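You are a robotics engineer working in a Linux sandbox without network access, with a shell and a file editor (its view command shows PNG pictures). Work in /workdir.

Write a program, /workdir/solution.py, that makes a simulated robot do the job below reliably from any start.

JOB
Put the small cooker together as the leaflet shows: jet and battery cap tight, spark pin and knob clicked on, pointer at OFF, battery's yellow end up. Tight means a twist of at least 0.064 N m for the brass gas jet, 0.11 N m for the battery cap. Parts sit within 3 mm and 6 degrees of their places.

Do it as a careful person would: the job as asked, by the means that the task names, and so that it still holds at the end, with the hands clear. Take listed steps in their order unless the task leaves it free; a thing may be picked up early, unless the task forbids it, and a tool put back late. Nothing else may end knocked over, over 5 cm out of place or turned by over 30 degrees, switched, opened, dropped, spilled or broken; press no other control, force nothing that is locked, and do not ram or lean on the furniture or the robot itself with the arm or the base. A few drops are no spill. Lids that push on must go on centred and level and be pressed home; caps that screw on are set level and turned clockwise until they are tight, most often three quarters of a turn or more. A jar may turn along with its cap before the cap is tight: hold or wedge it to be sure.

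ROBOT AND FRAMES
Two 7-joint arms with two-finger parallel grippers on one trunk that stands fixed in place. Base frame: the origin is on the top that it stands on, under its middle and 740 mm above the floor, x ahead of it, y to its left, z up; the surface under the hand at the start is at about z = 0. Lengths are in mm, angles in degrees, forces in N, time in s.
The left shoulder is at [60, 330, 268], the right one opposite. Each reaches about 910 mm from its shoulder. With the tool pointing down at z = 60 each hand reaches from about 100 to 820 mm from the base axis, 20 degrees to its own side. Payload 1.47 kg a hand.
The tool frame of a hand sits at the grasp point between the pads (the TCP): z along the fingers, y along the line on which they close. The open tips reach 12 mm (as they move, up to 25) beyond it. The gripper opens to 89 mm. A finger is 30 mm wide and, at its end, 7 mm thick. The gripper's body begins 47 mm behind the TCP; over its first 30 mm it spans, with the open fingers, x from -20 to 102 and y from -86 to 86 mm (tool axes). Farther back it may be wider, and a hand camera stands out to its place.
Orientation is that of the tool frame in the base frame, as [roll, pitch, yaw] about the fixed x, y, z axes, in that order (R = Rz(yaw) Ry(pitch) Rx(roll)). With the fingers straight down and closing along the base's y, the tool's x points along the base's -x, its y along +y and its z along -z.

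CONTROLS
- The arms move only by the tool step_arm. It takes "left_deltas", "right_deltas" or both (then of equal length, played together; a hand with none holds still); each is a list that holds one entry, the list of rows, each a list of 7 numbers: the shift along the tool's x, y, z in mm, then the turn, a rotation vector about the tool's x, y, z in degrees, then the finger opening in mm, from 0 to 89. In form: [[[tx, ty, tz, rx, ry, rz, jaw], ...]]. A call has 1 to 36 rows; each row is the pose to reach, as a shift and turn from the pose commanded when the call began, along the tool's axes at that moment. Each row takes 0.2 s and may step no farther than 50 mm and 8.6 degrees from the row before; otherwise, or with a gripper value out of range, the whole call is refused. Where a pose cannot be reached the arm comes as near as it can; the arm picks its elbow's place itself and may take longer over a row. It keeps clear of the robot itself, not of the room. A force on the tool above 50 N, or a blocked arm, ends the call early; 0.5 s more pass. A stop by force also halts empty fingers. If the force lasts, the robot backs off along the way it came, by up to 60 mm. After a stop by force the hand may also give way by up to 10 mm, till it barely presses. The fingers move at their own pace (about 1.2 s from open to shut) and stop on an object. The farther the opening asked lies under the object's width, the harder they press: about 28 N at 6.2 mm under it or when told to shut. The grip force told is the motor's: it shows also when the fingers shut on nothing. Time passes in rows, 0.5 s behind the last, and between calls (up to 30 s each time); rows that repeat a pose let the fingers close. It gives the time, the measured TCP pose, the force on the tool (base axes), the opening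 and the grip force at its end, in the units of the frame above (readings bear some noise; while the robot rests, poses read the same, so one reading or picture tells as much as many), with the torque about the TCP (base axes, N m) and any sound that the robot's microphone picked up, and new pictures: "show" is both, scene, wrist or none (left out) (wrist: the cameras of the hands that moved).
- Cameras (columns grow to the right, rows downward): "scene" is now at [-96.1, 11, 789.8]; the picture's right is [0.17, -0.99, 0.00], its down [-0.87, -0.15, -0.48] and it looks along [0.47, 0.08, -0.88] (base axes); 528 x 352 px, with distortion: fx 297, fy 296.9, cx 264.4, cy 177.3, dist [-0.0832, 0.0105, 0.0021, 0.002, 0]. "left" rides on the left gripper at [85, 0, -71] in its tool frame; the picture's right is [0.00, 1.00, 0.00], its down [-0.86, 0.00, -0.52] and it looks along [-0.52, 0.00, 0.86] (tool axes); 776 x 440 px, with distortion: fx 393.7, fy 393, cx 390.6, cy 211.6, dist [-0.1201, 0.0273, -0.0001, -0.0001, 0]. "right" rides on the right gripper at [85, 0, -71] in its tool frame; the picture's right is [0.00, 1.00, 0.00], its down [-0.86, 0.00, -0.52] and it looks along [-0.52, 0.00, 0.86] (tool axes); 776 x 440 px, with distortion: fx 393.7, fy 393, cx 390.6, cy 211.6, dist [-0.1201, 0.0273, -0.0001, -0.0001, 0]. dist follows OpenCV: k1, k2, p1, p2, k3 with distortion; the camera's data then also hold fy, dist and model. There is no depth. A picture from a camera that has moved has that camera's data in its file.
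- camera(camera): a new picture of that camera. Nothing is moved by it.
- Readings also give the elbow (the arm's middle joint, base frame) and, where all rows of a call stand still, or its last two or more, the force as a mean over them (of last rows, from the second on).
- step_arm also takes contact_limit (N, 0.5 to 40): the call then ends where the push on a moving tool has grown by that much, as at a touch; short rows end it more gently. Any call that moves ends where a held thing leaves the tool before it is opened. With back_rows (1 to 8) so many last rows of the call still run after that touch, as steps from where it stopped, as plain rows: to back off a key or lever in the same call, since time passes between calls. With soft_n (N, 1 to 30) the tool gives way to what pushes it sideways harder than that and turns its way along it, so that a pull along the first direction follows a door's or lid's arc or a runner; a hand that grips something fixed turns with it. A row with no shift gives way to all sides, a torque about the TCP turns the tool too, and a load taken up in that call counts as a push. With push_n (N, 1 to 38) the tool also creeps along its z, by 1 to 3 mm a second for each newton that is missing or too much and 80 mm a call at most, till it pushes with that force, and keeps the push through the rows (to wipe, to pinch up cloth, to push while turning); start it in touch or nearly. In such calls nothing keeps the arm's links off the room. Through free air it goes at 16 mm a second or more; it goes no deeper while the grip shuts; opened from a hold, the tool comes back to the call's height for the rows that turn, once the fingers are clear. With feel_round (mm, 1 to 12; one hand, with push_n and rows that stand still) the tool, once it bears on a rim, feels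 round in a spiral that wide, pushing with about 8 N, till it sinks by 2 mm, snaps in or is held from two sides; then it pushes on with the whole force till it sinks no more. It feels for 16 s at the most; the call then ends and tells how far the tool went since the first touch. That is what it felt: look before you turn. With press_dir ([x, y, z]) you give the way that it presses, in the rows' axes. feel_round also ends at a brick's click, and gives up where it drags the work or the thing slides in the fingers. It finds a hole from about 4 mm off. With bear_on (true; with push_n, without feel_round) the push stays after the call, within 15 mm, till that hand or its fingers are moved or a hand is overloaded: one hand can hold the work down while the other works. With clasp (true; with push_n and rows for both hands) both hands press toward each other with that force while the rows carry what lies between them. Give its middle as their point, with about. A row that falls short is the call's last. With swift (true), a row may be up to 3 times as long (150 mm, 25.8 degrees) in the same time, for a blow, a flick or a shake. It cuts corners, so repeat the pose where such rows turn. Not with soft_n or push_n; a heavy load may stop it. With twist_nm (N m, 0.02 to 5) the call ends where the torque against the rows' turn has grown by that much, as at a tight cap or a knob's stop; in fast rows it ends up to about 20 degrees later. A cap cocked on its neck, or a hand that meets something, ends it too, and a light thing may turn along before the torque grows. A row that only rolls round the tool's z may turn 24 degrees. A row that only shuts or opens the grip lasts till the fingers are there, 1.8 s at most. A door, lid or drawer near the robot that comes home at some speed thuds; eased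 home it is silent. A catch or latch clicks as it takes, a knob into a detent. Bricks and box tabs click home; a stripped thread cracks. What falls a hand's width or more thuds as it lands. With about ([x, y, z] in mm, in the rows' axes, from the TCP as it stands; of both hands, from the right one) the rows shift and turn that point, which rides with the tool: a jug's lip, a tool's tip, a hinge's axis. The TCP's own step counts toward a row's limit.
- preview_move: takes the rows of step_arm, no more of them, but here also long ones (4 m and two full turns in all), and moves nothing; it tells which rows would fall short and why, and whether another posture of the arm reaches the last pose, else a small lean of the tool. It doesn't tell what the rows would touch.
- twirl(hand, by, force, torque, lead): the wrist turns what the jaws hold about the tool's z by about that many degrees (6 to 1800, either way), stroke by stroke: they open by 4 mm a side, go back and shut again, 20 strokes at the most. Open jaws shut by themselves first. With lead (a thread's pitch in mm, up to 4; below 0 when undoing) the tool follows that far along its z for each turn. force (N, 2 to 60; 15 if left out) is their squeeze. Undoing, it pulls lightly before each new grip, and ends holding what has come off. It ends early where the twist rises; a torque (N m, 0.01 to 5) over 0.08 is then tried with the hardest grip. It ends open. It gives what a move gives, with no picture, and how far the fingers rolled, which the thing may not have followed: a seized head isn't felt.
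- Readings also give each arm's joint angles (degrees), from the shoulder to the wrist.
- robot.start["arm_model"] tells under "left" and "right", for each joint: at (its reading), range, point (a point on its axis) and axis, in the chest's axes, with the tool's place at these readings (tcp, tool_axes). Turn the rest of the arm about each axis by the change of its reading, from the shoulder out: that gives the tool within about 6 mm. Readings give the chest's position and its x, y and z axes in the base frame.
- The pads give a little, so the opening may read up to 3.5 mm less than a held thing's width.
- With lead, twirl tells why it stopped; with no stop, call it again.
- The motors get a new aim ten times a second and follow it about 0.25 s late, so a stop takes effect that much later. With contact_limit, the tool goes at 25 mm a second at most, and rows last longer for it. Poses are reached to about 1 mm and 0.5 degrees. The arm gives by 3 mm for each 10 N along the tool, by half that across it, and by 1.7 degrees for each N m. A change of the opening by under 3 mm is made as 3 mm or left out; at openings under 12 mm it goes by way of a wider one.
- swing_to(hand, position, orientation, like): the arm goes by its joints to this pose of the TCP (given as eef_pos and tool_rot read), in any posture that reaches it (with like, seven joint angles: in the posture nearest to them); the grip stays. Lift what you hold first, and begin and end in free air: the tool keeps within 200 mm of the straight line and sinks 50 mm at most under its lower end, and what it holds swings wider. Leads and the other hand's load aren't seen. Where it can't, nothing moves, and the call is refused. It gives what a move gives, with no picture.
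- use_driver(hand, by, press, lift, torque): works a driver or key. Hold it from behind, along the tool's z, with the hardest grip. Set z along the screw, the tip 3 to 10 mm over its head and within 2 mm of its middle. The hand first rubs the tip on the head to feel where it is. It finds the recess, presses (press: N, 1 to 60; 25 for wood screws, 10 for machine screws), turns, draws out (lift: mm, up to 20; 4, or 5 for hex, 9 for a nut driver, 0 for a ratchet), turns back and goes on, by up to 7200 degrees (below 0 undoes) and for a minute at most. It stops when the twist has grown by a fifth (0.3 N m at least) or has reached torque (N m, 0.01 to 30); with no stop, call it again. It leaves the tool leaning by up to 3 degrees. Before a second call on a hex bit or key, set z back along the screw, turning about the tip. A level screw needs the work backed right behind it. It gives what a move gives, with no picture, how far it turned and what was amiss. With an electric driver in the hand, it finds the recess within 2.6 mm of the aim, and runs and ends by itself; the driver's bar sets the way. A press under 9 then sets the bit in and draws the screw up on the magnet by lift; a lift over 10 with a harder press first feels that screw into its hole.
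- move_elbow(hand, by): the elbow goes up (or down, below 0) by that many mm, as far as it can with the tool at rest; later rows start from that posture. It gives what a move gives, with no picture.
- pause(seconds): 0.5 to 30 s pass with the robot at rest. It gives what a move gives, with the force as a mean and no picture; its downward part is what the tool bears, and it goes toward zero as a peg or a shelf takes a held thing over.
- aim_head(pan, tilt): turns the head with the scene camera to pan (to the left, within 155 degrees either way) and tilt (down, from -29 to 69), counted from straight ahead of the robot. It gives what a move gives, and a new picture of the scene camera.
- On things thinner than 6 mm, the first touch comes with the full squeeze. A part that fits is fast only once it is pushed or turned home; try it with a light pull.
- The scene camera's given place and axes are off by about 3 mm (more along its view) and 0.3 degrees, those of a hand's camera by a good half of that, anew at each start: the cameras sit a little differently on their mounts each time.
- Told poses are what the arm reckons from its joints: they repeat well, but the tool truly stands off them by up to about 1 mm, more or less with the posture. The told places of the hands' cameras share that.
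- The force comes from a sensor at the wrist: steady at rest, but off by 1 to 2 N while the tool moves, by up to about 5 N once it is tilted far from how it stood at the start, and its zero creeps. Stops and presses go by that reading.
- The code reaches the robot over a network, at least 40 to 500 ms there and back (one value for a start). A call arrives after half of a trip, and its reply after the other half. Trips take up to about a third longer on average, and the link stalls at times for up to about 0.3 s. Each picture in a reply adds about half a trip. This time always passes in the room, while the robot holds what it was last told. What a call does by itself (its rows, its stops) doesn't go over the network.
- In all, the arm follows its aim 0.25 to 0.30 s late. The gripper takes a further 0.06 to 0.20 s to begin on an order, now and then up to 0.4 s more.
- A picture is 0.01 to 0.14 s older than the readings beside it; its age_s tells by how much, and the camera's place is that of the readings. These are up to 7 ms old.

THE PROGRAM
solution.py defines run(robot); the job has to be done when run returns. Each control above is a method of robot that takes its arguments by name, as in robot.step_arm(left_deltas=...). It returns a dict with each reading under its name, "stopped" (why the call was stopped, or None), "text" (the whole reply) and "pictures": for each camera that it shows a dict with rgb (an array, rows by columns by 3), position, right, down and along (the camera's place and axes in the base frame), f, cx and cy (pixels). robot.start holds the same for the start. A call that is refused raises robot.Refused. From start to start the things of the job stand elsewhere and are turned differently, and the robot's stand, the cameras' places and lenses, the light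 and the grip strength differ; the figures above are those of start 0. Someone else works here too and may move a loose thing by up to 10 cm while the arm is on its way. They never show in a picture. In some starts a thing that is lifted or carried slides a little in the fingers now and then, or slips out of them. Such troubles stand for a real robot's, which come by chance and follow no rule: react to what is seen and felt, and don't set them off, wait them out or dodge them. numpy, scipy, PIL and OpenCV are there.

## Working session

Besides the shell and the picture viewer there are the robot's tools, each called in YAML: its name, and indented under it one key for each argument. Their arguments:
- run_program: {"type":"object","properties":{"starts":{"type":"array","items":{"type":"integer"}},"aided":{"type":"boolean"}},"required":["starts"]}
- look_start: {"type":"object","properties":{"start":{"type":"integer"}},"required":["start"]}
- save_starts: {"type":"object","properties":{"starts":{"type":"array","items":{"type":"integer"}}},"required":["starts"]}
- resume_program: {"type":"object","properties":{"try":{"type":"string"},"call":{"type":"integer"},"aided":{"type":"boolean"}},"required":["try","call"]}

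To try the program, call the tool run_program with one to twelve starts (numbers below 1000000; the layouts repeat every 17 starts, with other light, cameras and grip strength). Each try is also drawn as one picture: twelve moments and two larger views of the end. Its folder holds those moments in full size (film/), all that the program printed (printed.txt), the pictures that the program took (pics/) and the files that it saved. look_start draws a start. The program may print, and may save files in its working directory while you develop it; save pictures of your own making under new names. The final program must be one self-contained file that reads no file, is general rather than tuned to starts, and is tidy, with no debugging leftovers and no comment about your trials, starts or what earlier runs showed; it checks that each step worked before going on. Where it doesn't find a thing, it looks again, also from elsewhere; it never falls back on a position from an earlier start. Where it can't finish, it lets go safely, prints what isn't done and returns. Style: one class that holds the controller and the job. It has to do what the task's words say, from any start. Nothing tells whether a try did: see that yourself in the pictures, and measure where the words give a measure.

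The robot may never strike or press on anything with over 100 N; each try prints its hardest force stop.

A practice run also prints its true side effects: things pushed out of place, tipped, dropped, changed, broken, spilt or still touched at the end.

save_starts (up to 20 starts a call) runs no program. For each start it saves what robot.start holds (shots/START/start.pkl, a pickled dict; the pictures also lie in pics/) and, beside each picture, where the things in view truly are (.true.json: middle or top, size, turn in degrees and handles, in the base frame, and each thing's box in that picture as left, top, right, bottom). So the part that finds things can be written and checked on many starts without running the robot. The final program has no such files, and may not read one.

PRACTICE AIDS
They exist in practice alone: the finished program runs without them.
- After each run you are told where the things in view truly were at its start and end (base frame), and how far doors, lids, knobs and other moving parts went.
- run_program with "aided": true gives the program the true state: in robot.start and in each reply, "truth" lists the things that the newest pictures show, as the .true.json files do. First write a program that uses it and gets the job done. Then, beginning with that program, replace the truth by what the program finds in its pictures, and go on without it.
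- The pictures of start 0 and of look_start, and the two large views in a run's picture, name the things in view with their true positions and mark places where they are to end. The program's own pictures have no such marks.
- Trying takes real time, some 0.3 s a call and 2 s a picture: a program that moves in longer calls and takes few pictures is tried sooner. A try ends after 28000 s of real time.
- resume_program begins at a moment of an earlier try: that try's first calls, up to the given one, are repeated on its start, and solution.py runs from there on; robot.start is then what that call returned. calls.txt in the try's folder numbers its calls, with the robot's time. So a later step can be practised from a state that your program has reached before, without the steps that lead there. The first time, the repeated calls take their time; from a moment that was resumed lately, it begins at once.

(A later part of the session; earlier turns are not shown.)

```bash
cd /workdir/dev; cat p_see.py p_shape.py
```

```text
# ---------------------------------------------------------------- pictures

def make_view(picture, hand, tool, mount, width):
    """A hand camera's picture without lens distortion, with its edge directions and kinds of paint."""
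    f = picture['f']
    lens = np.array([[f, 0, picture['cx']], [0, picture.get('fy', f), picture['cy']], [0, 0, 1]])
    ideal = np.array([[f, 0, CANVAS[0] / 2], [0, f, CANVAS[1] / 2], [0, 0, 1]])
    bend = np.array(picture.get('dist', np.zeros(5)))
    source = cv2.initUndistortRectifyMap(lens, bend, None, ideal, CANVAS, cv2.CV_32FC2)[0]
    rgb = cv2.remap(picture['rgb'].astype(np.float32), source, None, cv2.INTER_CUBIC, borderMode=cv2.BORDER_REPLICATE)
    rgb = np.maximum(rgb, 0)
    inside = np.all((source > 3) & (source < np.array(picture['rgb'].shape[1::-1]) - 4), axis=-1)
    tone = cv2.GaussianBlur(np.sqrt(rgb + 25) * 16, (0, 0), 0.8)
    gx, gy = (cv2.Sobel(tone, cv2.CV_32F, *order, scale=0.125) for order in ((1, 0), (0, 1)))
    xx, xy, yy = ((a * b).sum(-1) for a, b in ((gx, gx), (gx, gy), (gy, gy)))
    faint = max(9.0, 6 * np.median((xx + yy)[inside]))
    edges = np.stack([xx - yy, 2 * xy], -1) * (inside / (xx + yy + faint))[..., None]
    view = SimpleNamespace(hand=hand, tool=tool, camera=tool @ mount, covers=[(jaws(width), tool)], focal=f,
                           tone=tone, edges=edges.astype(np.float32), inside=inside)
    covered = np.zeros(inside.shape, np.uint8)
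    for quad in project(view, carry(tool, view.covers[0][0].quads))[0]:
        cv2.fillConvexPoly(covered, quad.astype(np.int32), 1)
    view.free = inside & (cv2.dilate(covered, np.ones((13, 13), np.uint8)) == 0)
    view.paints = paints_of(cv2.GaussianBlur(rgb, (0, 0), 0.7), inside, inside & (covered > 0))
    return view


def told_camera(picture):
    axes = Rotation.from_matrix(np.array([picture[key] for key in ('right', 'down', 'along')]).T)
    return pose_of(picture['position'], axes.as_matrix())


def paints_of(rgb, inside, fingers):
    """The kind of paint at each pixel; the colour cast comes from pale areas, the black level from the fingers."""
    light = rgb.mean(-1) + 1
    pale = inside & (light >= np.median(light[inside])) & (np.ptp(rgb, axis=-1) < 0.3 * light)
    if pale.any():
        rgb = rgb / np.median(rgb[pale] / light[pale, None], axis=0)
    red, yellow = np.moveaxis(-np.diff(rgb, axis=-1), -1, 0) / (3 * light + 30)
    dark = light < 2.2 * np.median(light[fingers])
    kinds = [yellow < -0.07, yellow > np.maximum(0.09, red), red > 0.1, dark]
    return np.select(kinds, [BLUE, BRASS, RED, BLACK], GREY).astype(np.uint8)


def project(view, points):
    """Pixels of points, and the points in the camera's frame."""
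    c = (points - view.camera[:3, 3]) @ view.camera[:3, :3]
    return c[..., :2] * (view.focal / np.maximum(c[..., 2:], 1)) + np.array(CANVAS) / 2, c


def sample(image, pixels):
    """Picture values at a table of pixels."""
    return cv2.remap(image, pixels.astype(np.float32), None, cv2.INTER_LINEAR)


def lookup(image, pixels):
    """Picture values at the nearest pixels."""
    x, y = np.moveaxis(np.clip(pixels + 0.5, 0, np.array(CANVAS) - 1).astype(int), -1, 0)
    return image[y, x]


def hidden(eye, points, things):
    """Which points the placed shapes hide from an eye."""
    covered = np.zeros(len(points), bool)
    for s, T in things:
        rays, middle = (points - eye) @ T[:3, :3], (carry(T, s.middle) - eye) @ T[:3, :3]
        near = np.flatnonzero(~covered & (norm(np.cross(unit(rays), middle)) < s.radius))
        if len(near):
            corners = s.quads - s.middle + middle
            depth = np.sum(corners[:, 0] * s.normals, axis=1)
            corners, rays = corners[depth < 0], rays[near].astype(np.float32)
            fence = np.cross(corners, np.roll(corners, -1, 1))
            fence *= np.sign(np.sum(fence.sum(1) * corners[:, 0], axis=1))[:, None, None]
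            behind = rays @ s.normals[depth < 0].T.astype(np.float32) < depth[depth < 0] - 0.35
            for k in range(4):
                behind &= rays @ fence[:, k].T.astype(np.float32) >= 0
            covered[near] = behind.any(axis=1)
    return covered


def outline(view, s, T, others=(), most=500):
    """The edges of a placed shape that show in a view: points, directions across them, pixel lengths and trust."""
    eye = view.camera[:3, 3]
    facing = np.einsum('nkj,nj->nk', s.sides, (eye - T[:3, 3]) @ T[:3, :3] - s.points) > 0
    index = np.flatnonzero((facing[:, 0] != facing[:, 1]) | s.crease & facing[:, 0])
    stride = max(1, len(index) / most)
    index = index[np.arange(0, len(index) - 0.5, stride).astype(int)]
    index = index[~hidden(eye, carry(T, s.points[index]), [(s, T), *others])]
    points = carry(T, s.points[index])
    along = project(view, points + 0.1 * s.tangents[index] @ T[:3, :3].T)[0] - project(view, points)[0]
    across = along[:, ::-1] * [1, -1] / (norm(along)[:, None] + 1e-9)
    return points, across, norm(along) * 10 * s.lengths[index] * stride, s.trust[index]


def doubled(across):
    """Directions as vectors of twice their angle, so that opposite ones agree."""
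    return np.stack([across[..., 0] ** 2 - across[..., 1] ** 2, 2 * across[..., 0] * across[..., 1]], -1)


def nearest_edges(view, pixels, across, reach):
    """Offsets from pixels to the edges that the picture shows beside them, and how sure each is."""
    steps = np.arange(-reach - 1, reach + 1.1, 0.5)
    line = pixels[:, None] + steps[:, None] * across[:, None]
    slope = norm(sample(view.tone, line + 0.5 * across[:, None]) - sample(view.tone, line - 0.5 * across[:, None]))
    clear = np.maximum(0, np.sum(sample(view.edges, line) * doubled(across)[:, None], axis=-1))[:, 1:-1]
    before, here, after = slope[:, :-2], slope[:, 1:-1], slope[:, 2:]
    worth = ((here >= before) & (here > after)) * clear * np.sqrt(here) * np.exp(-(steps[1:-1] / reach) ** 2 * 1.5)
    best = np.arange(len(pixels)), worth.argmax(axis=1)
    shift = 0.25 * (after - before)[best] / np.maximum((2 * here - before - after)[best], 1e-6)
    return steps[1:-1][best[1]] + np.clip(shift, -0.25, 0.25), clear[best] * (worth[best] > 0)


def matches(view, s, T, others, reach):
    """The outline's points in a view, each with its direction, length, offset to an edge and sureness."""
    points, across, length, trust = outline(view, s, T, [*view.covers, *others])
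    pixels = project(view, points)[0]
    keep = lookup(view.inside, pixels)
    found = nearest_edges(view, pixels[keep], across[keep], reach) if keep.any() else (length[keep], length[keep])
    return points[keep], across[keep], (length * trust)[keep], *found


def nudge(shift):
    """The placement for a small shift and rotation vector."""
    return pose_of(shift[:3], Rotation.from_rotvec(shift[3:]).as_matrix())


def fit(s, T, views, loose, others=(), reaches=(6, 4, 2.5, 1.5, 1.5), frame=np.eye(3), mount=(1e-3, 1e-3)):
    """Draws a placed shape onto the edges of views; loose and mount are the expected errors in mm and degrees.

    Gives the placement and the correction of the cameras' mount that goes with it."""
    spread = np.r_[loose[:3], np.radians(loose[3:]), [mount[0]] * 3, [np.radians(mount[1])] * 3,
                   [0.25] * 3 * len(views)]
    x = np.zeros(len(spread))

    def placed():
        return pose_of(T[:3, 3], frame) @ nudge(x[:6]) @ pose_of(np.zeros(3), frame.T @ T[:3, :3])

    for reach in reaches:
        rows, offsets, weights, P = [], [], [], placed()
        for k, view in enumerate(views):
            view = SimpleNamespace(**vars(view))
            view.camera = pose_of(-x[12 + 3 * k:15 + 3 * k]) @ view.camera @ nudge(x[6:12])
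            points, across, length, offset, sure = matches(view, s, P, others, reach)
            c = project(view, points)[1]
            near = np.c_[across, -np.sum(across * c[:, :2], axis=1) / c[:, 2]] * view.focal / c[:, 2:]
            far = near @ view.camera[:3, :3].T
            row = np.zeros((len(c), len(x)))
            row[:, :12] = np.c_[far @ frame, np.cross(points - P[:3, 3], far) @ frame, -near, np.cross(near, c)]
            row[:, 12 + 3 * k:15 + 3 * k] = far
            rows.append(row)
            offsets.append(offset)
            weights.append(sure ** 2 * np.minimum(length, 8) / 12)
        rows, offsets, weights, step = np.vstack(rows), np.concatenate(offsets), np.concatenate(weights), 0 * x
        for scale in np.array([1.0, 0.6, 0.4, 0.3, 0.3]) * reach:
            w = weights / (scale ** 2 + (offsets - rows @ step) ** 2)
            step = np.linalg.solve(rows.T * w @ rows + np.diag(spread ** -2), rows.T @ (w * offsets) - x / spread ** 2)
        x += step
    return placed(), nudge(x[6:12])


def agreement(s, T, views, others=()):
    """The share of a placed shape's outline that lies on edges, and how many pixels of it show."""
    good = shown = 0
    for view in views:
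        _, _, length, offset, sure = matches(view, s, T, others, 2)
        good, shown = good + length @ (sure * (np.abs(offset) < 1.5)), shown + length.sum()
    return good / (shown + 10), shown


def skin(view, s, T, others=(), most=150):
    """Points spread over the faces of a placed shape that show in a view, and their paints."""
    eye, count = view.camera[:3, 3], np.arange(most) + 0.5
    facing = np.sum(unit((eye - T[:3, 3]) @ T[:3, :3] - s.quads[:, 0]) * s.normals, axis=1)
    share = np.cumsum(s.areas * np.maximum(0, facing - 0.15))
    index = np.searchsorted(share, count / most * share[-1])
    u, v = 0.2 + 0.6 * (count * [[0.755], [0.570]] % 1)
    points = carry(T, np.einsum('kn,nkj->nj', [(1 - u) * (1 - v), u * (1 - v), u * v, (1 - u) * v], s.quads[index]))
    keep = (s.paints[index] != MIRROR) & ~hidden(eye, points, [(s, T), *others])
    return points[keep], s.paints[index][keep]


def rating(s, T, views, others=()):
    """How well views bear out a placed shape, by its edges and by each of its paints: from 0 to 1."""
    right, count = np.zeros(5), np.zeros(5)
    for view in views:
        points, paints = skin(view, s, T, [*view.covers, *others])
        pixels = project(view, points)[0]
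        free = lookup(view.free, pixels)
        right += np.bincount(paints, free & (lookup(view.paints, pixels) == paints), 5)
        count += np.bincount(paints, free, 5)
    weight = np.minimum(count / 5, 1)
    painted = (weight @ (right / np.maximum(count, 1)) + 0.01) / (weight.sum() + 0.01)
    return agreement(s, T, views, others)[0] * np.sqrt(painted)


def glance(view, image, points, shifts):
    """Picture values at points, for each of many shifts of them."""
    c, moved = project(view, points)[1].astype(np.float32), (shifts @ view.camera[:3, :3]).astype(np.float32)
    x, y, z = (moved[:, k, None] + c[:, k] for k in range(3))
    z = np.maximum(z, 1) / np.float32(view.focal)
    return cv2.remap(image, x / z + CANVAS[0] // 2, y / z + CANVAS[1] // 2, cv2.INTER_NEAREST)


def scan(s, views, spots, placings, step):
    """Rough scores of a shape, for each placing shifted to each spot of a grid with that step."""
    on_edge, length_seen, painted, skin_seen = np.zeros((4, len(placings), len(spots)))
    tiles = np.round(spots / max(110, 2 * s.radius) * [1, 1, 4]) @ [1, 100, 10000]
    for view in views:
        pixels, c = project(view, spots)
        seen = np.all(np.abs(pixels / CANVAS - 0.5) < 0.55, axis=1) & (c[:, 2] > 40)
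        if not seen.any():
            continue
        blur = 0.4 * step * view.focal / np.median(c[seen, 2])
        edges = np.dstack([cv2.GaussianBlur(view.edges * view.free[..., None], (0, 0), blur), view.free])
        paints = (view.paints + 1) * view.free
        for tile in np.unique(tiles[seen]):
            index = np.flatnonzero(seen & (tiles == tile))
            middle = spots[index].mean(0)
            for k, placing in enumerate(placings):
                T = pose_of(middle) @ placing
                points, across, length, _ = outline(view, s, T, most=70)
                found = glance(view, edges, points, spots[index] - middle)
                on_edge[k, index] += np.tensordot(found[..., :2], doubled(across) * length[:, None])
                length_seen[k, index] += found[..., 2] @ length
                points, wanted = skin(view, s, T, most=24)
                if len(points):
                    found = glance(view, paints, points, spots[index] - middle)
                    painted[k, index] += np.sum(found == wanted + 1, axis=1)
                    skin_seen[k, index] += np.sum(found > 0, axis=1)
    return on_edge / (length_seen + 0.2 * length_seen.max() + 1) * (0.2 + painted / (skin_seen + 1))


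def grid(low, high, step):
    """Points that cover a rectangle of the table."""
    x, y = np.meshgrid(*(np.arange(a, b + step / 2, step) for a, b in zip(low[:2], high[:2])))
    return np.stack([x, y, 0 * x], -1).reshape(-1, 3).astype(float)


NEARBY = grid((-7.5, -7.5), (7.5, 7.5), 1.5)


def peaks(scores, spots, count, apart):
    """The best placing and spot of a scan, then the next best ones that lie apart."""
    best = scores.max(0)
    for _ in range(count):
        k = best.argmax()
        if best[k] <= 0:
            return
        yield scores[:, k].argmax(), spots[k]
        best = np.where(norm(spots - spots[k]) < apart, 0, best)


def search(s, views, spots, step, others=(), count=3):
    """Likely placements of a standing shape among the spots of a grid, each with its rating, the best first."""
    rough, found = [spun(yaw) for yaw in s.core.yaws], []
    for k, spot in peaks(scan(s.core, views, spots, rough, step), spots, count, 4 * step):
        closer = [rough[k] @ spun(yaw) for yaw in (np.arange(-3, 4) * 15 * step / s.radius if s.core.period else [0])]
        around = spot + grid((-step, -step), (step, step), step / 3)
        for k, spot in peaks(scan(s.core, views, around, closer, step / 3), around, 1, step):
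            T = pose_of(spot) @ closer[k]
            if s.core is not s:
                T = T @ spun(s.yaws[scan(s, views, spot[None], [spun(yaw) for yaw in s.yaws], s.step).argmax()])
            T = refine(s, T, views, others, step / 2 if s.core is s else s.step)
            found.append(level_or_leaning(s, T, views, others))
    return sorted(found, key=lambda f: -f[0])


def level_or_leaning(s, T, views, others):
    """A level placement with its rating, or one that leans on a thing beside it if that suits clearly better."""
    rate = rating(s, T, views, others)
    gaps = [norm((carry(P, each.points) - T[:3, 3])[:, :2]).min() for each, P in others]
    if 15 < s.radius < 100 and rate > 0.15 and min(gaps, default=np.inf) < s.radius:
        leaning = refine(s, T, views, others, 3, rise=4, tilt=8)
        better = rating(s, leaning, views, others)
        if tilt_of(leaning) > 1.5 and better > rate + 0.06:
            return better, leaning
    return rate, T


def refine(s, T, views, others, off, rise=1.0, tilt=0.01):
    """Fits a shape that may be off by so many mm sideways and upwards, and by so many degrees of tilt."""
    reach = off * max(view.focal / norm(view.camera[:3, 3] - carry(T, s.middle)) for view in views)
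    loose = [off, off, rise, tilt, tilt, np.degrees(off / s.radius) if s.period else 0.01]
    return fit(s, T, views, loose, others, np.maximum(1.5, reach * np.array([1.3, 0.8, 0.5, 0.25, 0])))[0]


def in_fingers(s, held, view):
    """The placement of a shape that was gripped so in the tool frame, unless a view shows clearly that it has slid."""
    tool, view = view.tool, SimpleNamespace(**vars(view) | {'inside': view.free})
    pivot = pose_of([held[0, 3], 0, 15])
    placings = [pose_of([0, 0, 0], tool[:3, :3]) @ pivot @ pose_of([0, 0, 0], turn(1, lean)) @ inv(pivot) @ held
                for lean in range(-18, 19, 3)]
    spots = carry(tool, grid((-1, -3), (1, 12), 1)[:, [0, 2, 1]])
    kept = fit(s, tool @ held, [view], [0.4, 0.2, 0.05, 0.01, 0.01, 0.01], frame=tool[:3, :3], reaches=(2.5, 1.5))[0]
    slid = [kept] + [pose_of(spot) @ placings[k] for k, spot in peaks(scan(s, [view], spots, placings, 1), spots, 3, 3)]
    loose = [0.4, 0.2, 0.8, 0.5, 1.5, 0.5]
    guesses = [kept] + [fit(s, T, [view], loose, frame=tool[:3, :3], reaches=(5, 3, 2, 1.5))[0] for T in slid]
    share, shown = np.array([agreement(s, T, [view]) for T in guesses]).T
    aside = np.array([abs((inv(tool) @ T @ inv(held) @ pivot - pivot)[0, 3]) for T in guesses])
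    scores = share * np.minimum(1, shown / shown[0]) - 0.04 * aside
    return guesses[np.argmax(scores + 0.15 * (np.arange(len(guesses)) == 0))]


def wipe(views, s, T):
    """Takes the edges of a placed shape out of views, so that nothing else is found on them."""
    for view in views:
        spared = np.ones(view.inside.shape, np.uint8)
        pixels, c = project(view, outline(view, s, T, most=1500)[0])
        for (x, y), depth in zip(np.clip(pixels, -99, 9999).astype(int), c[:, 2]):
            cv2.circle(spared, (x, y), int(2 + 2.2 * view.focal / max(depth, 100)), 0, -1)
        view.edges = view.edges * spared[..., None]


def table_end(views, ys):
    """The first of these y at which a long edge runs along the table, or at which the views end."""
    line = np.stack(np.broadcast_arrays(np.arange(60.0, 460, 5), ys[:, None], 0), -1)
    good = seen = 0
    for view in views:
        pixels = project(view, line)[0]
        across = unit(project(view, line + [1, 0, 0])[0] - pixels)[..., ::-1] * [1, -1]
        free = lookup(view.free, pixels)
        good = good + np.sum(sample(view.edges, pixels) * doubled(across) * free[..., None], axis=(1, 2))
        seen = seen + free.sum(1)
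    return ys[np.argmax(np.r_[((good > 0.3 * seen) | (seen < 20))[:-1], True])]


# ---------------------------------------------------------------- shapes

def pose_of(p, R=None):
    """A rigid placement as a 4 x 4 matrix."""
    T = np.eye(4)
    T[:3, 3], T[:3, :3] = p, np.eye(3) if R is None else R
    return T


def spun(yaw):
    return pose_of([0, 0, 0], turn(2, yaw))


def raised(T, by):
    return pose_of([0, 0, by]) @ T


def tilt_of(T):
    return np.degrees(np.arccos(np.clip(T[2, 2], -1, 1)))


def carry(T, points):
    return points @ T[:3, :3].T + T[:3, 3]


def loft(hoops, paint, spacing=3.0, trust=1.0):
    """A closed surface through rings of points, with sample points along its edges and the trust that they earn."""
    a = np.asarray(hoops, float)
    b, d = np.roll(a, -1, 1), np.roll(a, -1, 0)
    c = np.roll(b, -1, 0)
    normal = np.cross(c - a, d - b)
    normal *= np.sign(np.sum(normal * (a - a.mean((0, 1)))))
    area = norm(normal) / 2
    normal /= 2 * area[..., None] + 1e-9
    start, run = np.stack([a, a]).reshape(-1, 3), np.stack([b - a, d - a]).reshape(-1, 3)
    sides = np.stack([np.stack([normal, np.roll(normal, 1, axis)], -2) for axis in (0, 1)]).reshape(-1, 2, 3)
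    count = np.ceil(norm(run) / spacing - 1e-6).astype(int) * np.all(norm(sides) > 0.5, axis=1)
    edge = np.repeat(np.arange(len(count)), count)
    share = (np.arange(len(edge)) - np.repeat(count.cumsum() - count, count) + 0.5) / count[edge]
    faces = area > 1e-3
    return dict(quads=np.stack([a, b, c, d], -2)[faces], normals=normal[faces], areas=area[faces],
                paints=np.full(faces.sum(), paint), points=start[edge] + run[edge] * share[:, None],
                tangents=unit(run[edge]), sides=sides[edge], lengths=norm(run[edge]) / count[edge],
                trust=np.full(len(edge), trust))


def rings(profile, at=(0, 0), corners=48, spread=(0, 0)):
    """Rings from (radius, height) pairs; spread draws their quarters apart into rounded rectangles."""
    r, z = np.array(profile, float).T[..., None, None]
    way = heading((np.arange(corners) + 0.5) * 360 / corners)
    return np.sign(way) * [*spread, 0] + [*at, 0] + r * way / np.cos(np.pi / corners) + z * [0, 0, 1]


def lathe(profile, paint=GREY, **placing):
    return loft(rings(profile, **placing), paint)


def plate(outline, thickness, paint, yaw=0, hub=None):
    """An upright plate from (x, z) pairs, all of which can be seen from its hub."""
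    x, z = np.array(outline, float).T
    face = np.stack([x, 0 * x, z], -1)
    middle = 0 * face + (face.mean(0) if hub is None else [hub[0], 0, hub[1]])
    half = np.array([0, thickness / 2, 0])
    return loft(np.array([middle - half, face - half, face + half, middle + half]) @ turn(2, yaw).T, paint)


def shape(*pieces, period=0):
    """One shape from pieces. Unless it is round, period is the turn after which it looks the same."""
    s = SimpleNamespace(**{key: np.concatenate([piece[key] for piece in pieces]) for key in pieces[0]})
    s.crease = np.sum(s.sides[:, 0] * s.sides[:, 1], axis=1) < 0.88
    s.middle = (s.points.min(0) + s.points.max(0)) / 2
    s.radius, s.height = norm(s.points - s.middle).max(), s.points[:, 2].max()
    s.period, s.step = period, np.clip(s.radius / 22, 2.5, 9)
    s.yaws = np.arange(0, period or 1, 75 * s.step / s.radius)
    s.core = shape(pieces[0]) if period and len(pieces) > 1 else s
    return s


def placed_piece(s, T):
    """A placed shape as a piece of another."""
    piece = {key: getattr(s, key) for key in ('areas', 'paints', 'lengths', 'trust')}
    piece |= {key: getattr(s, key) @ T[:3, :3].T for key in ('normals', 'tangents', 'sides')}
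    return piece | {key: carry(T, getattr(s, key)) for key in ('quads', 'points')}
```

```bash
cd /workdir/dev; cat p_motion.py; cat debug.py
```

```text
class Cooker:
    """The controller of both arms, and the job."""

    def __init__(self, robot):
        self.robot, self.state = robot, robot.start
        self.arms = {hand: arm_model(robot.start, hand) for hand in HANDS}
        self.aim = {hand: self.pose(hand) for hand in HANDS}
        self.jaw = dict.fromkeys(HANDS, OPEN)
        self.mounts = {hand: inv(self.pose(hand)) @ told_camera(robot.start['pictures'][hand]) for hand in HANDS}
        # Until the table has been seen, a wall is taken to stand close on the right and the leaflet close ahead.
        self.wall, self.left_end, self.front = min(-480, self.pose('right')[1, 3] - 90), 800, 480
        # The parts that are in count to the body's shape; done holds their poses in its frame.
        self.shapes, self.places, self.done, self.hints = dict(SHAPES), {}, {}, {name: [] for name in SHAPES}
        self.fixtures, self.barred, self.handled, self.held_width = [], [], set(), OPEN

    # ------------------------------------------------------------ readings and plain moves

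    def call(self, control, **arguments):
        """Runs a control and keeps its readings; tells whether it ran to its end."""
        self.state = getattr(self.robot, control)(**arguments)
        return not self.state['stopped']

    def pose(self, hand):
        axes = Rotation.from_euler('xyz', self.state[hand + '_tool_rot'], degrees=True)
        return pose_of(self.state[hand + '_eef_pos'], axes.as_matrix())

    def joints(self, hand):
        return np.array(self.state[hand + '_joint angles'], float)

    def support(self, hand):
        """The upward force on a tool."""
        return (self.state.get(hand + '_mean force') or self.state[hand + '_force'])[2]

    def twist(self, hand):
        """The torque on a tool against a clockwise turn."""
        return self.state[hand + '_ft_torque'][2]

    def move(self, hand, goal=None, jaw=None, step=30.0, spin=8.0, rest=0, **options):
        """A straight move of the tool; tells whether it ran to its end."""
        goal = self.aim[hand] if goal is None else goal
        if jaw is not None:
            self.jaw[hand] = float(np.clip(jaw, 0, OPEN))
        way = inv(self.aim[hand]) @ goal
        way = np.r_[way[:3, 3], Rotation.from_matrix(way[:3, :3]).as_rotvec(degrees=True)]
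        count = int(np.clip(np.ceil(max(norm(way[:3]) / step, norm(way[3:]) / spin)), 1, 36 - rest))
        rows = [[*map(float, way * min(k / count, 1)), self.jaw[hand]] for k in range(1, count + rest + 1)]
        whole = self.call('step_arm', **{hand + '_deltas': [rows]}, **options)
        whole = whole and 'push_n' not in options
        if whole and norm((self.pose(hand) - goal)[:3, 3]) > 12:
            self.barred.append((hand, goal, abs(self.joints(hand)[4]) > 90))
            whole = False
        self.aim[hand] = goal if whole else self.pose(hand)
        return whole

    def lift(self, hand, by, **options):
        return self.move(hand, raised(self.aim[hand], by), **options)

    def settle(self, hand, goal, **options):
        """Moves to a pose and takes out what the arm misses it by, if that is more than its joints stick."""
        whole = self.move(hand, goal, rest=1, **options)
        miss = (goal - self.pose(hand))[:3, 3]
        if whole and (norm(miss[:2]) > 0.9 or abs(miss[2]) > 1.2):
            self.aim[hand] = pose_of(-0.8 * miss) @ goal
            whole = self.move(hand, goal, rest=1)
        return whole

    def ease(self, hand, zero):
        """Rises until the tool barely presses; zero is its force in free air."""
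        for _ in range(5):
            if self.support(hand) < zero + 1.5:
                break
            self.lift(hand, min(6, (self.support(hand) - zero) / 2.8), step=3, rest=2)
        self.aim[hand] = self.pose(hand)

    def push(self, hand, force, zero, rows=5):
        """Presses along the tool, then eases off."""
        self.move(hand, rest=rows, push_n=force)
        self.ease(hand, zero)

    # ------------------------------------------------------------ postures and travel

    def clearance(self, hand, q):
        """How far postures keep from the table, the side wall, the leaflet, and the arms' columns and shoulders."""
        arm = self.arms[hand]
        p, R, elbow, wrist = forward(arm, q)
        hull, size = p[..., None, :] + np.einsum('...ij,kj->...ki', R, HAND_HULL[:, :3]), HAND_HULL[:, 3]

        def room(points):
            x, y, z = np.moveaxis(points, -1, 0)
            return np.min([z, y - self.wall, np.maximum(self.front + 0.3 * z - x, z - 290)], axis=0)

        gaps = [room(hull), norm(hull - arm.shoulder) - SHOULDER_RADIUS]
        gaps += [norm((hull - each.shoulder)[..., :2]) - COLUMN_RADIUS for each in self.arms.values()]
        for owner, each in self.arms.items():
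            swing = (q if owner == hand else self.joints(owner))[..., 0] * each.sign[0]
            gaps += [norm(hull - (each.shoulder + 50 * heading(swing + side))[..., None, :]) - 68 for side in (90, -90)]
        return np.min([(np.min(gaps, axis=0) - size).min(-1), room(wrist - [0, 0, 40]) - 70,
                       1.6 * (elbow[..., 1] - ELBOW_RADIUS - self.wall),
                       norm((p - arm.shoulder * [1, -1, 1])[..., :2]) - OTHER_ARM_RADIUS], axis=0)

    def strain(self, hand, q):
        """Cost of postures: an upright elbow, an unflipped wrist, its own side and room at the joints are best."""
        arm = self.arms[hand]
        p, R, elbow, _ = forward(arm, q)
        out, lean = unit((p - arm.shoulder)[..., :2]), elbow - arm.shoulder
        sideways = np.abs(lean[..., 0] * out[..., 1] - lean[..., 1] * out[..., 0])
        room = np.minimum(q - arm.limits[:, 0], arm.limits[:, 1] - q)
        across = -p[..., 1] * np.sign(arm.shoulder[1])
        gap, flipped = self.clearance(hand, q), np.abs(q[..., 4]) > 90
        unfit = gap < 0
        for _, tool, flip in (bar for bar in self.barred if bar[0] == hand):
            alike = (np.sum(R * tool[:3, :3], axis=(-2, -1)) > 2.97) & (flipped == flip)
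            unfit |= alike & (norm((p - tool[:3, 3])[..., :2]) < 25)
        return (sideways + 90 * flipped + 5 * np.maximum(0, 450 - elbow[..., 2])
                + 2 * np.maximum(0, np.abs(q[..., 2]) - 80) + np.maximum(0, JOINT_ROOM - room) @ JOINT_WEIGHT
                + np.maximum(0, across - 50) + 3 * np.maximum(0, across - 220)
                + 0.7 * np.maximum(0, 32 - gap) ** 2 + UNFIT * unfit)

    def bar(self, hand, q):
        """Keeps an arm from trying again for a posture that it could not get to."""
        self.barred.append((hand, pose_of(*forward(self.arms[hand], q)[:2]), abs(q[4]) > 90))

    def stance(self, hand, poses, coming=None):
        """Cost and first posture of the best way through poses that lie close together."""
        total, first = 0, None
        for tool in reversed(poses):
            q = postures(self.arms[hand], tool)
            if not len(q):
                return np.inf, None
            cost = self.strain(hand, q)
            cost = np.where(cost < UNFIT, cost / len(poses), cost)
            q, cost = q[np.argsort(cost)[:70]], np.sort(cost)[:70]
            if first is not None:
                jump = np.maximum(0, np.abs(q[:, None] - first[None]) - [45, 45, 45, 45, 15, 45, 12])
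                cost = cost + np.min(total + 5 * jump.sum(-1), axis=1)
            total, first = cost, q
        if coming is not None:
            total = total + change(coming, first)
        return total.min(), first[total.argmin()]

    def stations(self, hand):
        """Postures in free air ahead of an arm, through which it changes over its wrist."""
        arm, found = self.arms[hand], []
        for radius, height, flip in ((300, 240, 0), (210, 210, 1), (210, 210, -1)):
            p = at_height(arm.shoulder + radius * heading(10 * arm.sign[0]), height)
            q = postures(arm, pose_of(p, upright(90)))
            q = q[np.round(q[:, 4] / 180) == flip]
            found.append(q[self.strain(hand, q).argmin()])
        return found

    def leg_cost(self, hand, a, b):
        """Cost of a straight way in joint space; infinite where it is far from clear."""
        q = np.linspace(a, b, 15)
        p, R, _, _ = forward(self.arms[hand], q)
        low = (p[:, None] + np.einsum('nij,kj->nki', R, HAND_HULL[:, :3]))[..., 2] - HAND_HULL[:, 3]
        low = np.minimum(low.min(axis=1), p[:, 2] - 25)
        gap = self.clearance(hand, q)
        tight, sag = min(gap[0], gap[-1], 10) - gap.min(), min(low[0], low[-1], 170) - low.min()
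        flips = np.round(a[4] / 180) != np.round(b[4] / 180)
        if tight > 25 or flips and (sag > 12 or p[:, 0].max() > 560 or np.ptp(p[:, 1]) > 220):
            return np.inf
        return np.abs(b - a).max() + 40 + 25 * max(0, tight) + 2 * max(0, sag)

    def hop(self, hand, a, b, depth=0):
        """Swings along a straight way in joint space, in pieces that keep close to their chords and do not sag."""
        arm, q = self.arms[hand], np.linspace(a, b, 21)
        p, R, _, _ = forward(arm, q)
        tilt, middle = np.degrees(np.arccos(np.clip(-R[:, 2, 2], -1, 1))), q[10]
        sag = min(p[0, 2], p[-1, 2], 220) - p[:, 2]
        if depth > 4:
            return False
        if tilt.max() > max(tilt[0], tilt[-1]) + 15:
            middle = q[tilt.argmax()]
        elif sag.max() > 10:
            k = sag.argmax()
            higher = np.vstack([postures(arm, pose_of(p[k] + [0, 0, sag[k] + 10], R[k])), q[k] + 1000])
            middle = higher[np.abs(higher - q[k]).max(1).argmin()]
            if np.abs(middle - q[k]).max() > 40:
                return False
        elif norm(p - np.linspace(p[0], p[-1], 21)).max() < 150:
            try:
                angles = Rotation.from_matrix(R[-1]).as_euler('xyz', degrees=True)
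                whole = self.call('swing_to', hand=hand, position=p[-1].tolist(),
                                  orientation=angles.tolist(), like=b.tolist())
                self.aim[hand] = pose_of(p[-1], R[-1]) if whole else self.pose(hand)
                return whole
            except self.robot.Refused:
                if np.abs(b - a).max() < 20:
                    return False
        return self.hop(hand, a, middle, depth + 1) and self.hop(hand, middle, b, depth + 1)

    def travel(self, hand, goal):
        """Takes an arm to a posture, directly or by way of its stations."""
        stations = self.stations(hand)
        for least in range(2):
            here, routes = self.joints(hand), []
            if np.abs(goal - here).max() < 1:
                return True
            for count in range(least, 3):
                for via in permutations(stations, count):
                    route = [here, *(q.copy() for q in via), goal]
                    for k in range(1, count + 1):
                        route[k][6] = np.interp(k, [0, count + 1], [here[6], goal[6]])
                    routes.append((sum(self.leg_cost(hand, a, b) for a, b in zip(route, route[1:])), route))
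            cost, route = min(routes, key=lambda r: r[0])
            if np.isinf(cost):
                return False
            if all(self.hop(hand, a, b) for a, b in zip(route, route[1:])):
                return True
            if self.state['stopped']:
                return False
        return False

    def go(self, hand, ways):
        """Takes an arm to the cheapest that it can of some (cost, posture) pairs."""
        tried = len(self.barred)
        for cost, q in sorted(ways, key=lambda way: way[0]):
            if cost < UNFIT and self.strain(hand, q) < UNFIT and len(self.barred) < tried + 4:
                if self.travel(hand, q):
                    return True
                if self.state['stopped']:
                    break
                self.bar(hand, q)
        return False

    def visit(self, hand, poses):
        """Takes a hand to the handiest of some poses in free air."""
        return self.go(hand, [self.stance(hand, [tool], self.joints(hand)) for tool in poses])

    def park(self, hand, clear_of=0):
        """Raises a hand on its own side, away from the y at which the other one works."""
        side = np.sign(self.arms[hand].shoulder[1])
        y = max(self.wall + 105, side * max(380, np.max(side * np.array(clear_of)) + 300))
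        here = self.pose(hand)[:3, 3]
        if here[2] < 250 or side * (y - here[1]) > 30:
            self.visit(hand, [pose_of([x, y, 300], upright(yaw)) for x in (300, 360) for yaw in range(0, 360, 45)])

    def make_room(self, hand, ys):
        self.park(HANDS[1 - HANDS.index(hand)], ys)



# ======== development wrapper (not part of the final program)
import pickle, time, os, traceback
np.set_printoptions(precision=1, suppress=True, linewidth=200)
TRUE_NAMES = {'body': 'small cooker body', 'jet': 'brass gas jet', 'flame ring': 'brass flame ring', 'crown': 'burner crown', 'collar': 'knob collar', 'knob': 'flame knob', 'battery': 'ignition battery', 'pot stand': 'round pot stand'}
LOG = open('log.txt', 'w')
def log(*a): print(*a, file=LOG, flush=True)
def six(T): return np.r_[T[:3, 3], Rotation.from_matrix(T[:3, :3]).as_rotvec(degrees=True)]
class Proxy:
    def __init__(s, robot, n): s.r, s.n, s.Refused, s.start, s.truth, s.fresh = robot, n, robot.Refused, robot.start, {}, set()
    def __getattr__(s, k):
        def f(**kw):
            try: o = getattr(s.r, k)(**kw)
            except s.r.Refused as e: s.n += 1; log('   refused', s.n, k, str(e)[:90]); raise
            s.n += 1
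            if s.n > 1300: raise SystemError('call cap')
            if k == 'camera': s.truth = {t['name']: t for t in o.get('truth') or []}; return o
            h = kw.get('hand') or ('left' if 'left_deltas' in kw else 'right')
            opts = {a: b for a, b in kw.items() if a not in ('left_deltas', 'right_deltas', 'hand', 'position', 'orientation', 'like')}
            s.elbow = min(getattr(s, '__dict__').get('elbow', 0), o['right_elbow'][1]); s.fold = max(s.__dict__.get('fold', 0), o[h + '_joint angles'][3])
            R = Rotation.from_euler('xyz', o[h + '_tool_rot'], degrees=True).as_matrix()
            log('   #%d t%.0f %s %s' % (s.n, o['t'], h[0], k[:5]), np.array(o[h + '_eef_pos']), 'yaw%.0f tilt%.0f' % (bearing(-R[:, 0]), np.degrees(np.arccos(min(1, -R[2, 2])))), 'F', np.array(o[h + '_force']), 'Tz%.2f w%.1f' % (o[h + '_ft_torque'][2], o[h + '_width']),
                opts or '', 'STOP ' + o['stopped'][-70:] if o['stopped'] else '', 'HEARD %s' % o['heard'] if o.get('heard') else '', 'rolled %s' % o['fingers rolled'] if 'fingers rolled' in o else '', np.round(o[h + '_joint angles']).astype(int) if k == 'swing_to' or o[h + '_joint angles'][3] > 172 else '', 'ELBOW %.0f' % o[h + '_elbow'][1] if o[h + '_elbow'][1] < -425 else '')
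            return o
        return f
class Debug(Cooker):
    meta = []; cur = ''; toppled = set()
    def true(s, name):
        t = s.robot.truth.get(TRUE_NAMES.get(name, name))
        if t:
            R = turn(2, t['yaw'] + 90 * (name == 'knob')); p = at_height(t['centre'], t['foot_top_z'][0])
            return pose_of(p + (R @ [-57.5, 0, 0] if name == 'body' else 0), R), t['tilt']
    def err(s, name, T):
        t = s.true(name)
        if not t: return ''
        if t[1] > 50: u = s.robot.truth[TRUE_NAMES.get(name, name)]; return 'LYING %s yaw %s tilt %s' % (u['centre'], u['yaw'], u['tilt'])
        c = carry(T, [0, 0, SHAPES[name].height / 2 * (name != 'body')])
        return 'err %s yaw%.1f truetilt %s' % (np.r_[(c - t[0][:3, 3])[:2], T[2, 3] - t[0][2, 3]], wrap(bearing(T[:, 0]) - bearing(t[0][:, 0]), SHAPES[name].period or 1e-9), t[1])
    def look(s, hand):
        v = super().look(hand); v.n = s.robot.n
        s.meta.append(dict(n=v.n, hand=hand, tool=v.tool, mount=s.mounts[hand], width=s.state[hand + '_width'], cur=s.cur, truth=s.robot.truth, places=dict(s.places), done=dict(s.done)))
        pickle.dump(s.meta, open('meta.pkl', 'wb')); log('   #%d look' % v.n); return v
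    def believable(s, name, rate, T, views):
        ok = super().believable(name, rate, T, views)
        log('  see', name, '%.2f' % rate, ok, T[:3, 3], 'yaw%.1f tilt%.1f' % (bearing(T[:, 0]), tilt_of(T)), s.err(name, T), [v.n for v in views]); return ok
    def settle(s, hand, goal, **o):
        name = s.cur
        if DROP and o.get('contact_limit') == 8 and name not in s.toppled and (o['step'] == 4 or np.random.rand() < 0.4):
            s.toppled = s.toppled | {name}; f = np.random.rand(); P = s.aim[hand].copy(); P[:3, 3] += f * (goal - P)[:3, 3]
            s.move(hand, P, step=10); log('  DROP', name, 'over rim %.0f' % (P[2, 3] - goal[2, 3] + (4 if o['step'] == 4 else 24)))
            s.move(hand, jaw=s.held_width + 7, rest=2); s.move(hand, raised(P, 45), step=20); s.move(hand, jaw=0, rest=1)
            return False
        return super().settle(hand, goal, **o)
    def look_at(s, spot):
        log('  look_at', spot, {k: [round(h[0], 2) for h in v] for k, v in s.hints.items() if k not in s.places and k not in s.done}); return super().look_at(spot)
    def in_hand(s, name, held, view):
        new = super().in_hand(name, held, view); t = s.true(name); view.held = held
        s.meta[-1]['held'] = held
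        log('  held', name, new[:3, 3], 'was', held[:3, 3], 'lean', six(new @ inv(held))[3:], s.err(name, view.tool @ new))
        if t:
            d = (t[0][:3, 3] + [0, 0, SHAPES[name].height / 2] - carry(view.tool @ held, [0, 0, SHAPES[name].height / 2])) @ view.tool[:3, :3]
            if norm(d) > 3 + 2 * (name == 'drip ring') or abs(t[1] - tilt_of(view.tool @ held)) > 2.5: log('  SLID', name, d, t[1]); print('slid', name, d, t[1])
        return new
    def seen_seat(s, name, views):
        T = super().seen_seat(name, views); t = s.true('body')
        log('  seat', name, T[:3, 3], 'body-based', s.seat(name)[:3, 3], 'true', (t[0] @ STEPS[name].seat)[:3, 3] if t else ''); return T
    def plan(s, name, holds, goals, margin):
        t = time.time(); p = super().plan(name, holds, goals, margin)
        log('  plan', name, 'lies' * s.lies(name), 'm', margin, 'to', goals[0][:3, 3], *([None] if p is None else (p[0], p[1][:3, 3], 'lean %.0f' % (180 - tilt_of(p[1])), 'cost %.0f' % min(c for c, _ in p[2]))), '%.1fs' % (time.time() - t)); return p
    def take_up(s, hand, name, held):
        if name in TOPPLE and name not in s.toppled:
            s.toppled = s.toppled | {name}; log('  TOPPLE', name)
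            s.lift(hand, 16, step=4); s.lift(hand, 14 + 15 * np.random.rand(), step=10); tool = s.aim[hand]
            s.move(hand, tool @ pose_of([0, 0, 0], turn(1, TOPPLE[name])), spin=8); s.move(hand, jaw=STEPS[name].width + 18, rest=3); s.move(hand, raised(s.aim[hand], 30)); s.move(hand, raised(tool, 30), rest=2)
            return False
        return super().take_up(hand, name, held)
    def travel(s, hand, goal):
        ok = super().travel(hand, goal)
        if not ok or np.abs(s.joints(hand) - goal).max() > 20: log('  TRAVEL', ok, hand, np.round(goal), np.round(s.joints(hand)))
        return ok
    def calibrate(s, hand):
        m = s.mounts[hand]; super().calibrate(hand); log('  calibrated', hand, np.round(six(inv(m) @ s.mounts[hand]), 2).tolist(), s.err('body', s.places['body']))
    def at_home(s, name, views):
        T = super().at_home(name, views); P = s.seat(name) if T is None else s.places['body'] @ T
        log('  home', name, T is not None, '%.2f' % rating(SHAPES[name], P, views, s.around(name)), six(inv(s.seat(name)) @ P), s.err(name, P)); return T
    def enter(s, hand, name, held, tool, zero):
        n = s.robot.n; ok = super().enter(hand, name, held, tool, zero); log('  enter', name, ok, 'foot %.1f' % (s.pose(hand) @ held)[2, 3], 'calls', s.robot.n - n); s.extra += (s.robot.n - n) * (s.robot.n - n > 4); return ok
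    def grip(s, hand, name, hold, margin):
        s.tries += 1; held = super().grip(hand, name, hold, margin); log('  grip', name, held is not None)
        if held is not None: s.meta[-1]['ref'] = held
        return held
    def survey(s):
        if not s.resumed: super().survey(); log('  table', s.wall, s.left_end, s.front)
    def assemble(s, name):
        if name in s.done: return
        if name == STOP_AT: raise RuntimeError('dev stop')
        s.cur = name; s.tries = s.extra = 0; t = time.time()
        pickle.dump((s.robot.n, {k: v for k, v in vars(s).items() if k not in ('robot', 'resumed')}), open('state_%s.pkl' % name.replace(' ', ''), 'wb'))
        log('STEP', name, 'call', s.robot.n, 'real %.0f' % (time.time() - T0))
        if TOPPLE and name not in TOPPLE: return
        try: super().assemble(name)
        except RuntimeError as e:
            if not TOPPLE and not DROP: raise
            print('FAILED', e); log('  FAILED', e); s.places.pop(name, None); s.done[name] = STEPS[name].seat
        if s.tries > 1 or s.extra: print(name, 'tries', s.tries, 'felt', s.extra)
T0 = time.time()
TOPPLE = eval(os.environ.get('X', 'TOPPLE_SET'))
DROP = TOPPLE.pop('drop', 0)
def run(robot):
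    if RESUME:
        n, saved = pickle.load(open(RESUME, 'rb')); c = Debug.__new__(Debug); vars(c).update(saved); c.robot = Proxy(robot, n); c.resumed = True
    else:
        c = Debug(Proxy(robot, 0)); c.resumed = False
    try: c.work()
    except Exception: log(traceback.format_exc()); print(traceback.format_exc()[-600:])
    print('done', len(c.done), 'calls', c.robot.n, 'elbow gap %.0f fold %.0f' % (c.robot.elbow - c.wall, c.robot.fold), 'real %.0f' % (time.time() - T0))
```

```bash
cd /workdir/dev; cat t42.py; python3 t42.py 2>&1 | tail -40; diff <(cat p_head.py p_kin.py p_shape.py p_parts.py p_see.py p_motion.py p_job.py) final_042.py
```

```text
import re,glob
for d in sorted(glob.glob('/workdir/runs/0[2-4]*_start*')):
    try: L=open(d+'/log.txt').read().split('\n')
    except OSError: continue
    step='';tg=None;t=0;ng=0;prev=''
    for i,l in enumerate(L):
        if l.startswith('STEP'): step=l[5:].split(' call')[0]
        m=re.match(r'\s+#(\d+) t(\d+) (.) (\w+) \[(.*?)\]',l)
        if m: t=int(m[2]); n=int(m[1])
        if l.startswith('  grip') and 'True' in l: tg,ng=t,n
        if 'left the tool' in l or 'held thing' in l or 'e measured one' in l and 'contact_limit' not in l and m and m[4]=='step_' and 'push' not in l:
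            print(d[-14:],step,'t+%d'%(t-(tg or 0)),'call+%d'%(n-ng),m[4],m[5],re.sub(' +',' ',l[l.index('Tz'):])[:110])
        if l.startswith('  SLID'): print('      slid',d[-14:],step,'t+%d'%(t-(tg or 0)),l[6:])
s/041_start120 jet t+5 call+3 step_  243.8 -283.    66.3 Tz0.00 w14.8 STOP earm on something outside); the commanded pose is now the measured one [ 30 -32 -21 173 -12 
s/041_start120 jet t+12 call+8 step_  245.  -280.7  107.2 Tz0.00 w24.1 STOP earm on something outside); the commanded pose is now the measured one 
s/041_start120 battery cap t+5 call+3 step_  183.5 -285.3   74.2 Tz-0.04 w31.8 STOP earm on something outside); the commanded pose is now the measured one [ 29 -37 -14 175 -7 
s/041_start120 battery cap t+10 call+6 step_  182.5 -285.9  103.5 Tz-0.05 w50.3 STOP earm on something outside); the commanded pose is now the measured one 
s/041_start143 battery cap t+6 call+3 step_  227.7 -319.1   78.9 Tz0.02 w32.7 STOP earm on something outside); the commanded pose is now the measured one [ 34 -48 -39 174 -30 
s/041_start143 battery cap t+13 call+8 step_  232.5 -317.6  130.2 Tz0.01 w41.6 STOP earm on something outside); the commanded pose is now the measured one ELBOW -462
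s/041_start148 jet t+5 call+3 step_  253.  -328.3   74.5 Tz0.00 w14.8 STOP earm on something outside); the commanded pose is now the measured one [ 28 -64 -48 182 -51 
s/041_start148 jet t+9 call+5 step_  249.4 -333.1   72.5 Tz0.01 w31.9 STOP earm on something outside); the commanded pose is now the measured one [ 28 -64 -48 182 -51 
s/041_start148 jet t+10 call+6 step_  247.2 -333.4   71.2 Tz0.00 w31.9 STOP earm on something outside); the commanded pose is now the measured one [ 28 -64 -48 182 -51 
s/041_start148 jet t+10 call+7 step_  245.3 -337.1   69.9 Tz0.01 w23.2 STOP earm on something outside); the commanded pose is now the measured one [ 28 -64 -48 182 -52 
s/041_start148 jet t+13 call+8 step_  239.5 -346.    66.8 Tz0.00 w23.2 STOP earm on something outside); the commanded pose is now the measured one [ 28 -64 -48 182 -54 
s/041_start148 jet t+14 call+9 step_  238.  -348.4   66.7 Tz-0.01 w23.2 STOP earm on something outside); the commanded pose is now the measured one [ 28 -64 -48 182 -54
s/041_start148 jet t+15 call+10 step_  234.5 -352.4   64.5 Tz0.01 w84.0 STOP earm on something outside); the commanded pose is now the measured one [ 28 -64 -48 182 -55 
s/041_start148 battery cap t+7 call+3 step_  164.4 -330.5   65.  Tz-0.03 w32.8 STOP earm on something outside); the commanded pose is now the measured one [ 30 -62 -41 182 -36
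s/041_start148 battery cap t+8 call+4 step_  163.  -332.5   64.7 Tz-0.04 w50.1 STOP earm on something outside); the commanded pose is now the measured one [ 30 -62 -41 182 -36
s/041_start148 battery cap t+9 call+5 step_  162.1 -333.1   64.7 Tz-0.03 w50.1 STOP earm on something outside); the commanded pose is now the measured one [ 30 -62 -41 182 -36
s/041_start148 battery cap t+12 call+6 step_  159.  -340.3   63.  Tz-0.07 w50.1 STOP earm on something outside); the commanded pose is now the measured one [ 30 -62 -42 182 -38
s/041_start148 battery cap t+16 call+8 step_  160.2 -343.6   63.8 Tz-0.09 w41.7 STOP (hand on the robot's body); the commanded pose is now the measured one [ 30 -62 -42 182 -38
s/041_start148 battery cap t+17 call+9 step_  160.1 -344.2   63.6 Tz-0.08 w41.7 STOP (hand on the robot's body); the commanded pose is now the measured one [ 30 -62 -42 182 -38
s/041_start148 battery cap t+18 call+10 step_  159.7 -344.4   63.3 Tz-0.02 w75.3 STOP (hand on the robot's body); the commanded pose is now the measured one [ 30 -62 -42 182 -38
      slid s/046_start129 spark pin t+24  spark pin [  1.6   0.9 -10.3] 0
      slid s/046_start129 spark pin t+28  spark pin [  1.8   1.  -10.6] 0
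      slid s/046_start129 spark pin t+57  spark pin [  0.9   0.4 -10.4] 0
      slid s/046_start129 spark pin t+60  spark pin [  1.7   0.9 -10.8] 0
      slid s/046_start129 spark pin t+25  spark pin [ 0.9  0.7 -9.9] 0
      slid s/046_start129 spark pin t+28  spark pin [  1.5   0.8 -10. ] 0
      slid s/046_start129 collar t+7  collar [-0.3  0.1  6. ] 7
      slid s/046_start133 knob t+38  knob [-0.8  0.   3. ] 2
      slid s/046_start133 knob t+41  knob [-1.1 -0.4  2.8] 2
      slid s/046_start143 burner cup t+8  burner cup [ 0.9 -0.4  3.4] 3
      slid s/046_start143 flame ring t+7  flame ring [ 0.8 -0.3  3.6] 0
      slid s/046_start143 knob t+26  knob [0.2 0.7 2.4] 3
      slid s/046_start143 knob t+33  knob [-0.3 -0.4  3.3] 1
s/046_start143 battery t+12 call+8 swing  475.6 -174.7  219.7 Tz-0.01 w0.0 STOP e held thing left the tool; the commanded pose is now the measured one HEARD thud, thud [ 25
      slid s/046_start143 pot stand t+7  pot stand [-0.9  0.5  8.8] 3
      slid s/046_start143 pot stand t+5  pot stand [-2.9 -0.3  5. ] 3
      slid s/046_start143 pot stand t+7  pot stand [-3.5 -0.1  5.2] 3
      slid s/046_start152 spark pin t+28  spark pin [-0.4 -0.5 -6.1] 24
      slid s/046_start152 spark pin t+33  spark pin [-0.1 -0.3 -6.1] 24
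      slid s/046_start152 spark pin t+37  spark pin [ 0.2 -1.2 -5.9] 24
312,313c312
< FLOORS = [(tray, (0, 0), (124, 149), TRAY_FLOOR) for tray in TRAYS]
< FLOORS += [('body', (45, 0), (144, 104), DECK), ('body', (0, 0), (40, 40), 50)]
---
> FLOORS = [(tray, (0, 0), (124, 149), TRAY_FLOOR) for tray in TRAYS] + [('body', (45, 0), (144, 104), DECK)]
328,329c327,328
<     has one of the rolls against it, and one of the offsets or leans. It may need a force to click on, or have a thread,
<     and rests a little higher until it is fast. Its holds are its poses in the tool frame, each with a cost."""
---
>     has one of the rolls against it, and one of the offsets or leans. It may need a force to click on, or have a thread.
>     Its holds are its poses in the tool frame, each with a cost."""
337,338c336
<         resting=seated + (1.5 if click else 2.5 * lead), width=width, play=play, holds=holds, period=period,
<         click=click, lead=lead, twist=twist)
---
>         width=width, play=play, holds=holds, period=period, click=click, lead=lead, twist=twist)
1024c1022
<         """Spots at the heights of what a thing stands on there, be that its seat once a hand has been at it."""
---
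>         """Spots at the heights of what a thing stands on there."""
1029,1030d1026
<         if name in self.handled and 'body' in self.places:
<             spots[norm((spots - self.seat(name)[:3, 3])[:, :2]) < 8, 2] = STEPS[name].resting
1443,1444c1439,1440
<     def at_home(self, name, views):
<         """A part's pose in the body's frame if views show it in its place, give or take their error; else None."""
---
>     def at_home(self, name, view):
>         """A part's pose in the body's frame if a view shows it within the limits of its place, else None."""
1446,1449c1442,1445
<         fits = [refine(s, seat @ spun(yaw), views, others, 2, 0.7) for yaw in (s.yaws if name == 'jet' else [0])]
<         rate, T = max(((rating(s, T, views, others), T) for T in fits), key=lambda f: f[0])
<         leaning = refine(s, T, views, others, 3, rise=3, tilt=6)
<         askew = tilt_of(leaning) > 4 and rating(s, leaning, views, others) > rate + 0.1
---
>         fits = [refine(s, seat @ spun(yaw), [view], others, 2, 0.7) for yaw in (s.yaws if name == 'jet' else [0])]
>         rate, T = max(((rating(s, T, [view], others), T) for T in fits), key=lambda f: f[0])
>         leaning = refine(s, T, [view], others, 3, rise=3, tilt=6)
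>         askew = tilt_of(leaning) > 4 and rating(s, leaning, [view], others) > rate + 0.1
1452c1448
<         if askew or turned or rate < LEAST_RATING[name] - 0.17 or norm(off[:2, 3]) > 3.7 or abs(off[2, 3]) > 2.3:
---
>         if askew or turned or rate < LEAST_RATING[name] - 0.17 or norm(off[:2, 3]) > 2.7 or abs(off[2, 3]) > 2.3:
1464,1470d1459
<     def checks_out(self, name, views):
<         """Counts a part in if views show it in its place; tells whether they do."""
<         T = self.at_home(name, views) if views else None
<         if T is not None:
<             self.count_in(name, T)
<         return T is not None
< 
1472,1473c1461,1462
<         """One step of the leaflet, tried until the part is seen to be in its place and felt to be fast there."""
<         step, margin, fast, self.barred, until = STEPS[name], 0.8, False, [], self.state['t'] + STEP_TIME
---
>         """One step of the leaflet, tried until the part is felt to be fast and seen to be in its place."""
>         margin, self.barred, until = 0.8, [], self.state['t'] + STEP_TIME
1479,1482d1467
<             seat = self.seat(name)[:3, 3]
<             if norm(self.places[name][:3, 3] - seat) < 8 and (fast or not (step.click or step.lead)):
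<                 if self.checks_out(name, self.look_at(seat)):
<                     return
1491,1492c1476,1477
<             opening = self.width(name, hold) + step.play
<             self.make_room(hand, [self.places[name][1, 3], seat[1]])
---
>             opening = self.width(name, hold) + STEPS[name].play
>             self.make_room(hand, [self.places[name][1, 3], self.seat(name)[1, 3]])
1499c1484
<             taken, fast = self.places.pop(name), False
---
>             taken = self.places.pop(name)
1507,1508c1492,1495
<             views = [self.look(hand)]
<             if fast and self.checks_out(name, views):
---
>             view = self.look(hand)
>             T = self.at_home(name, view) if fast else None
>             if T is not None:
>                 self.count_in(name, T)
1510c1497
<             self.follow(name, views)
---
>             self.follow(name, [view])
```

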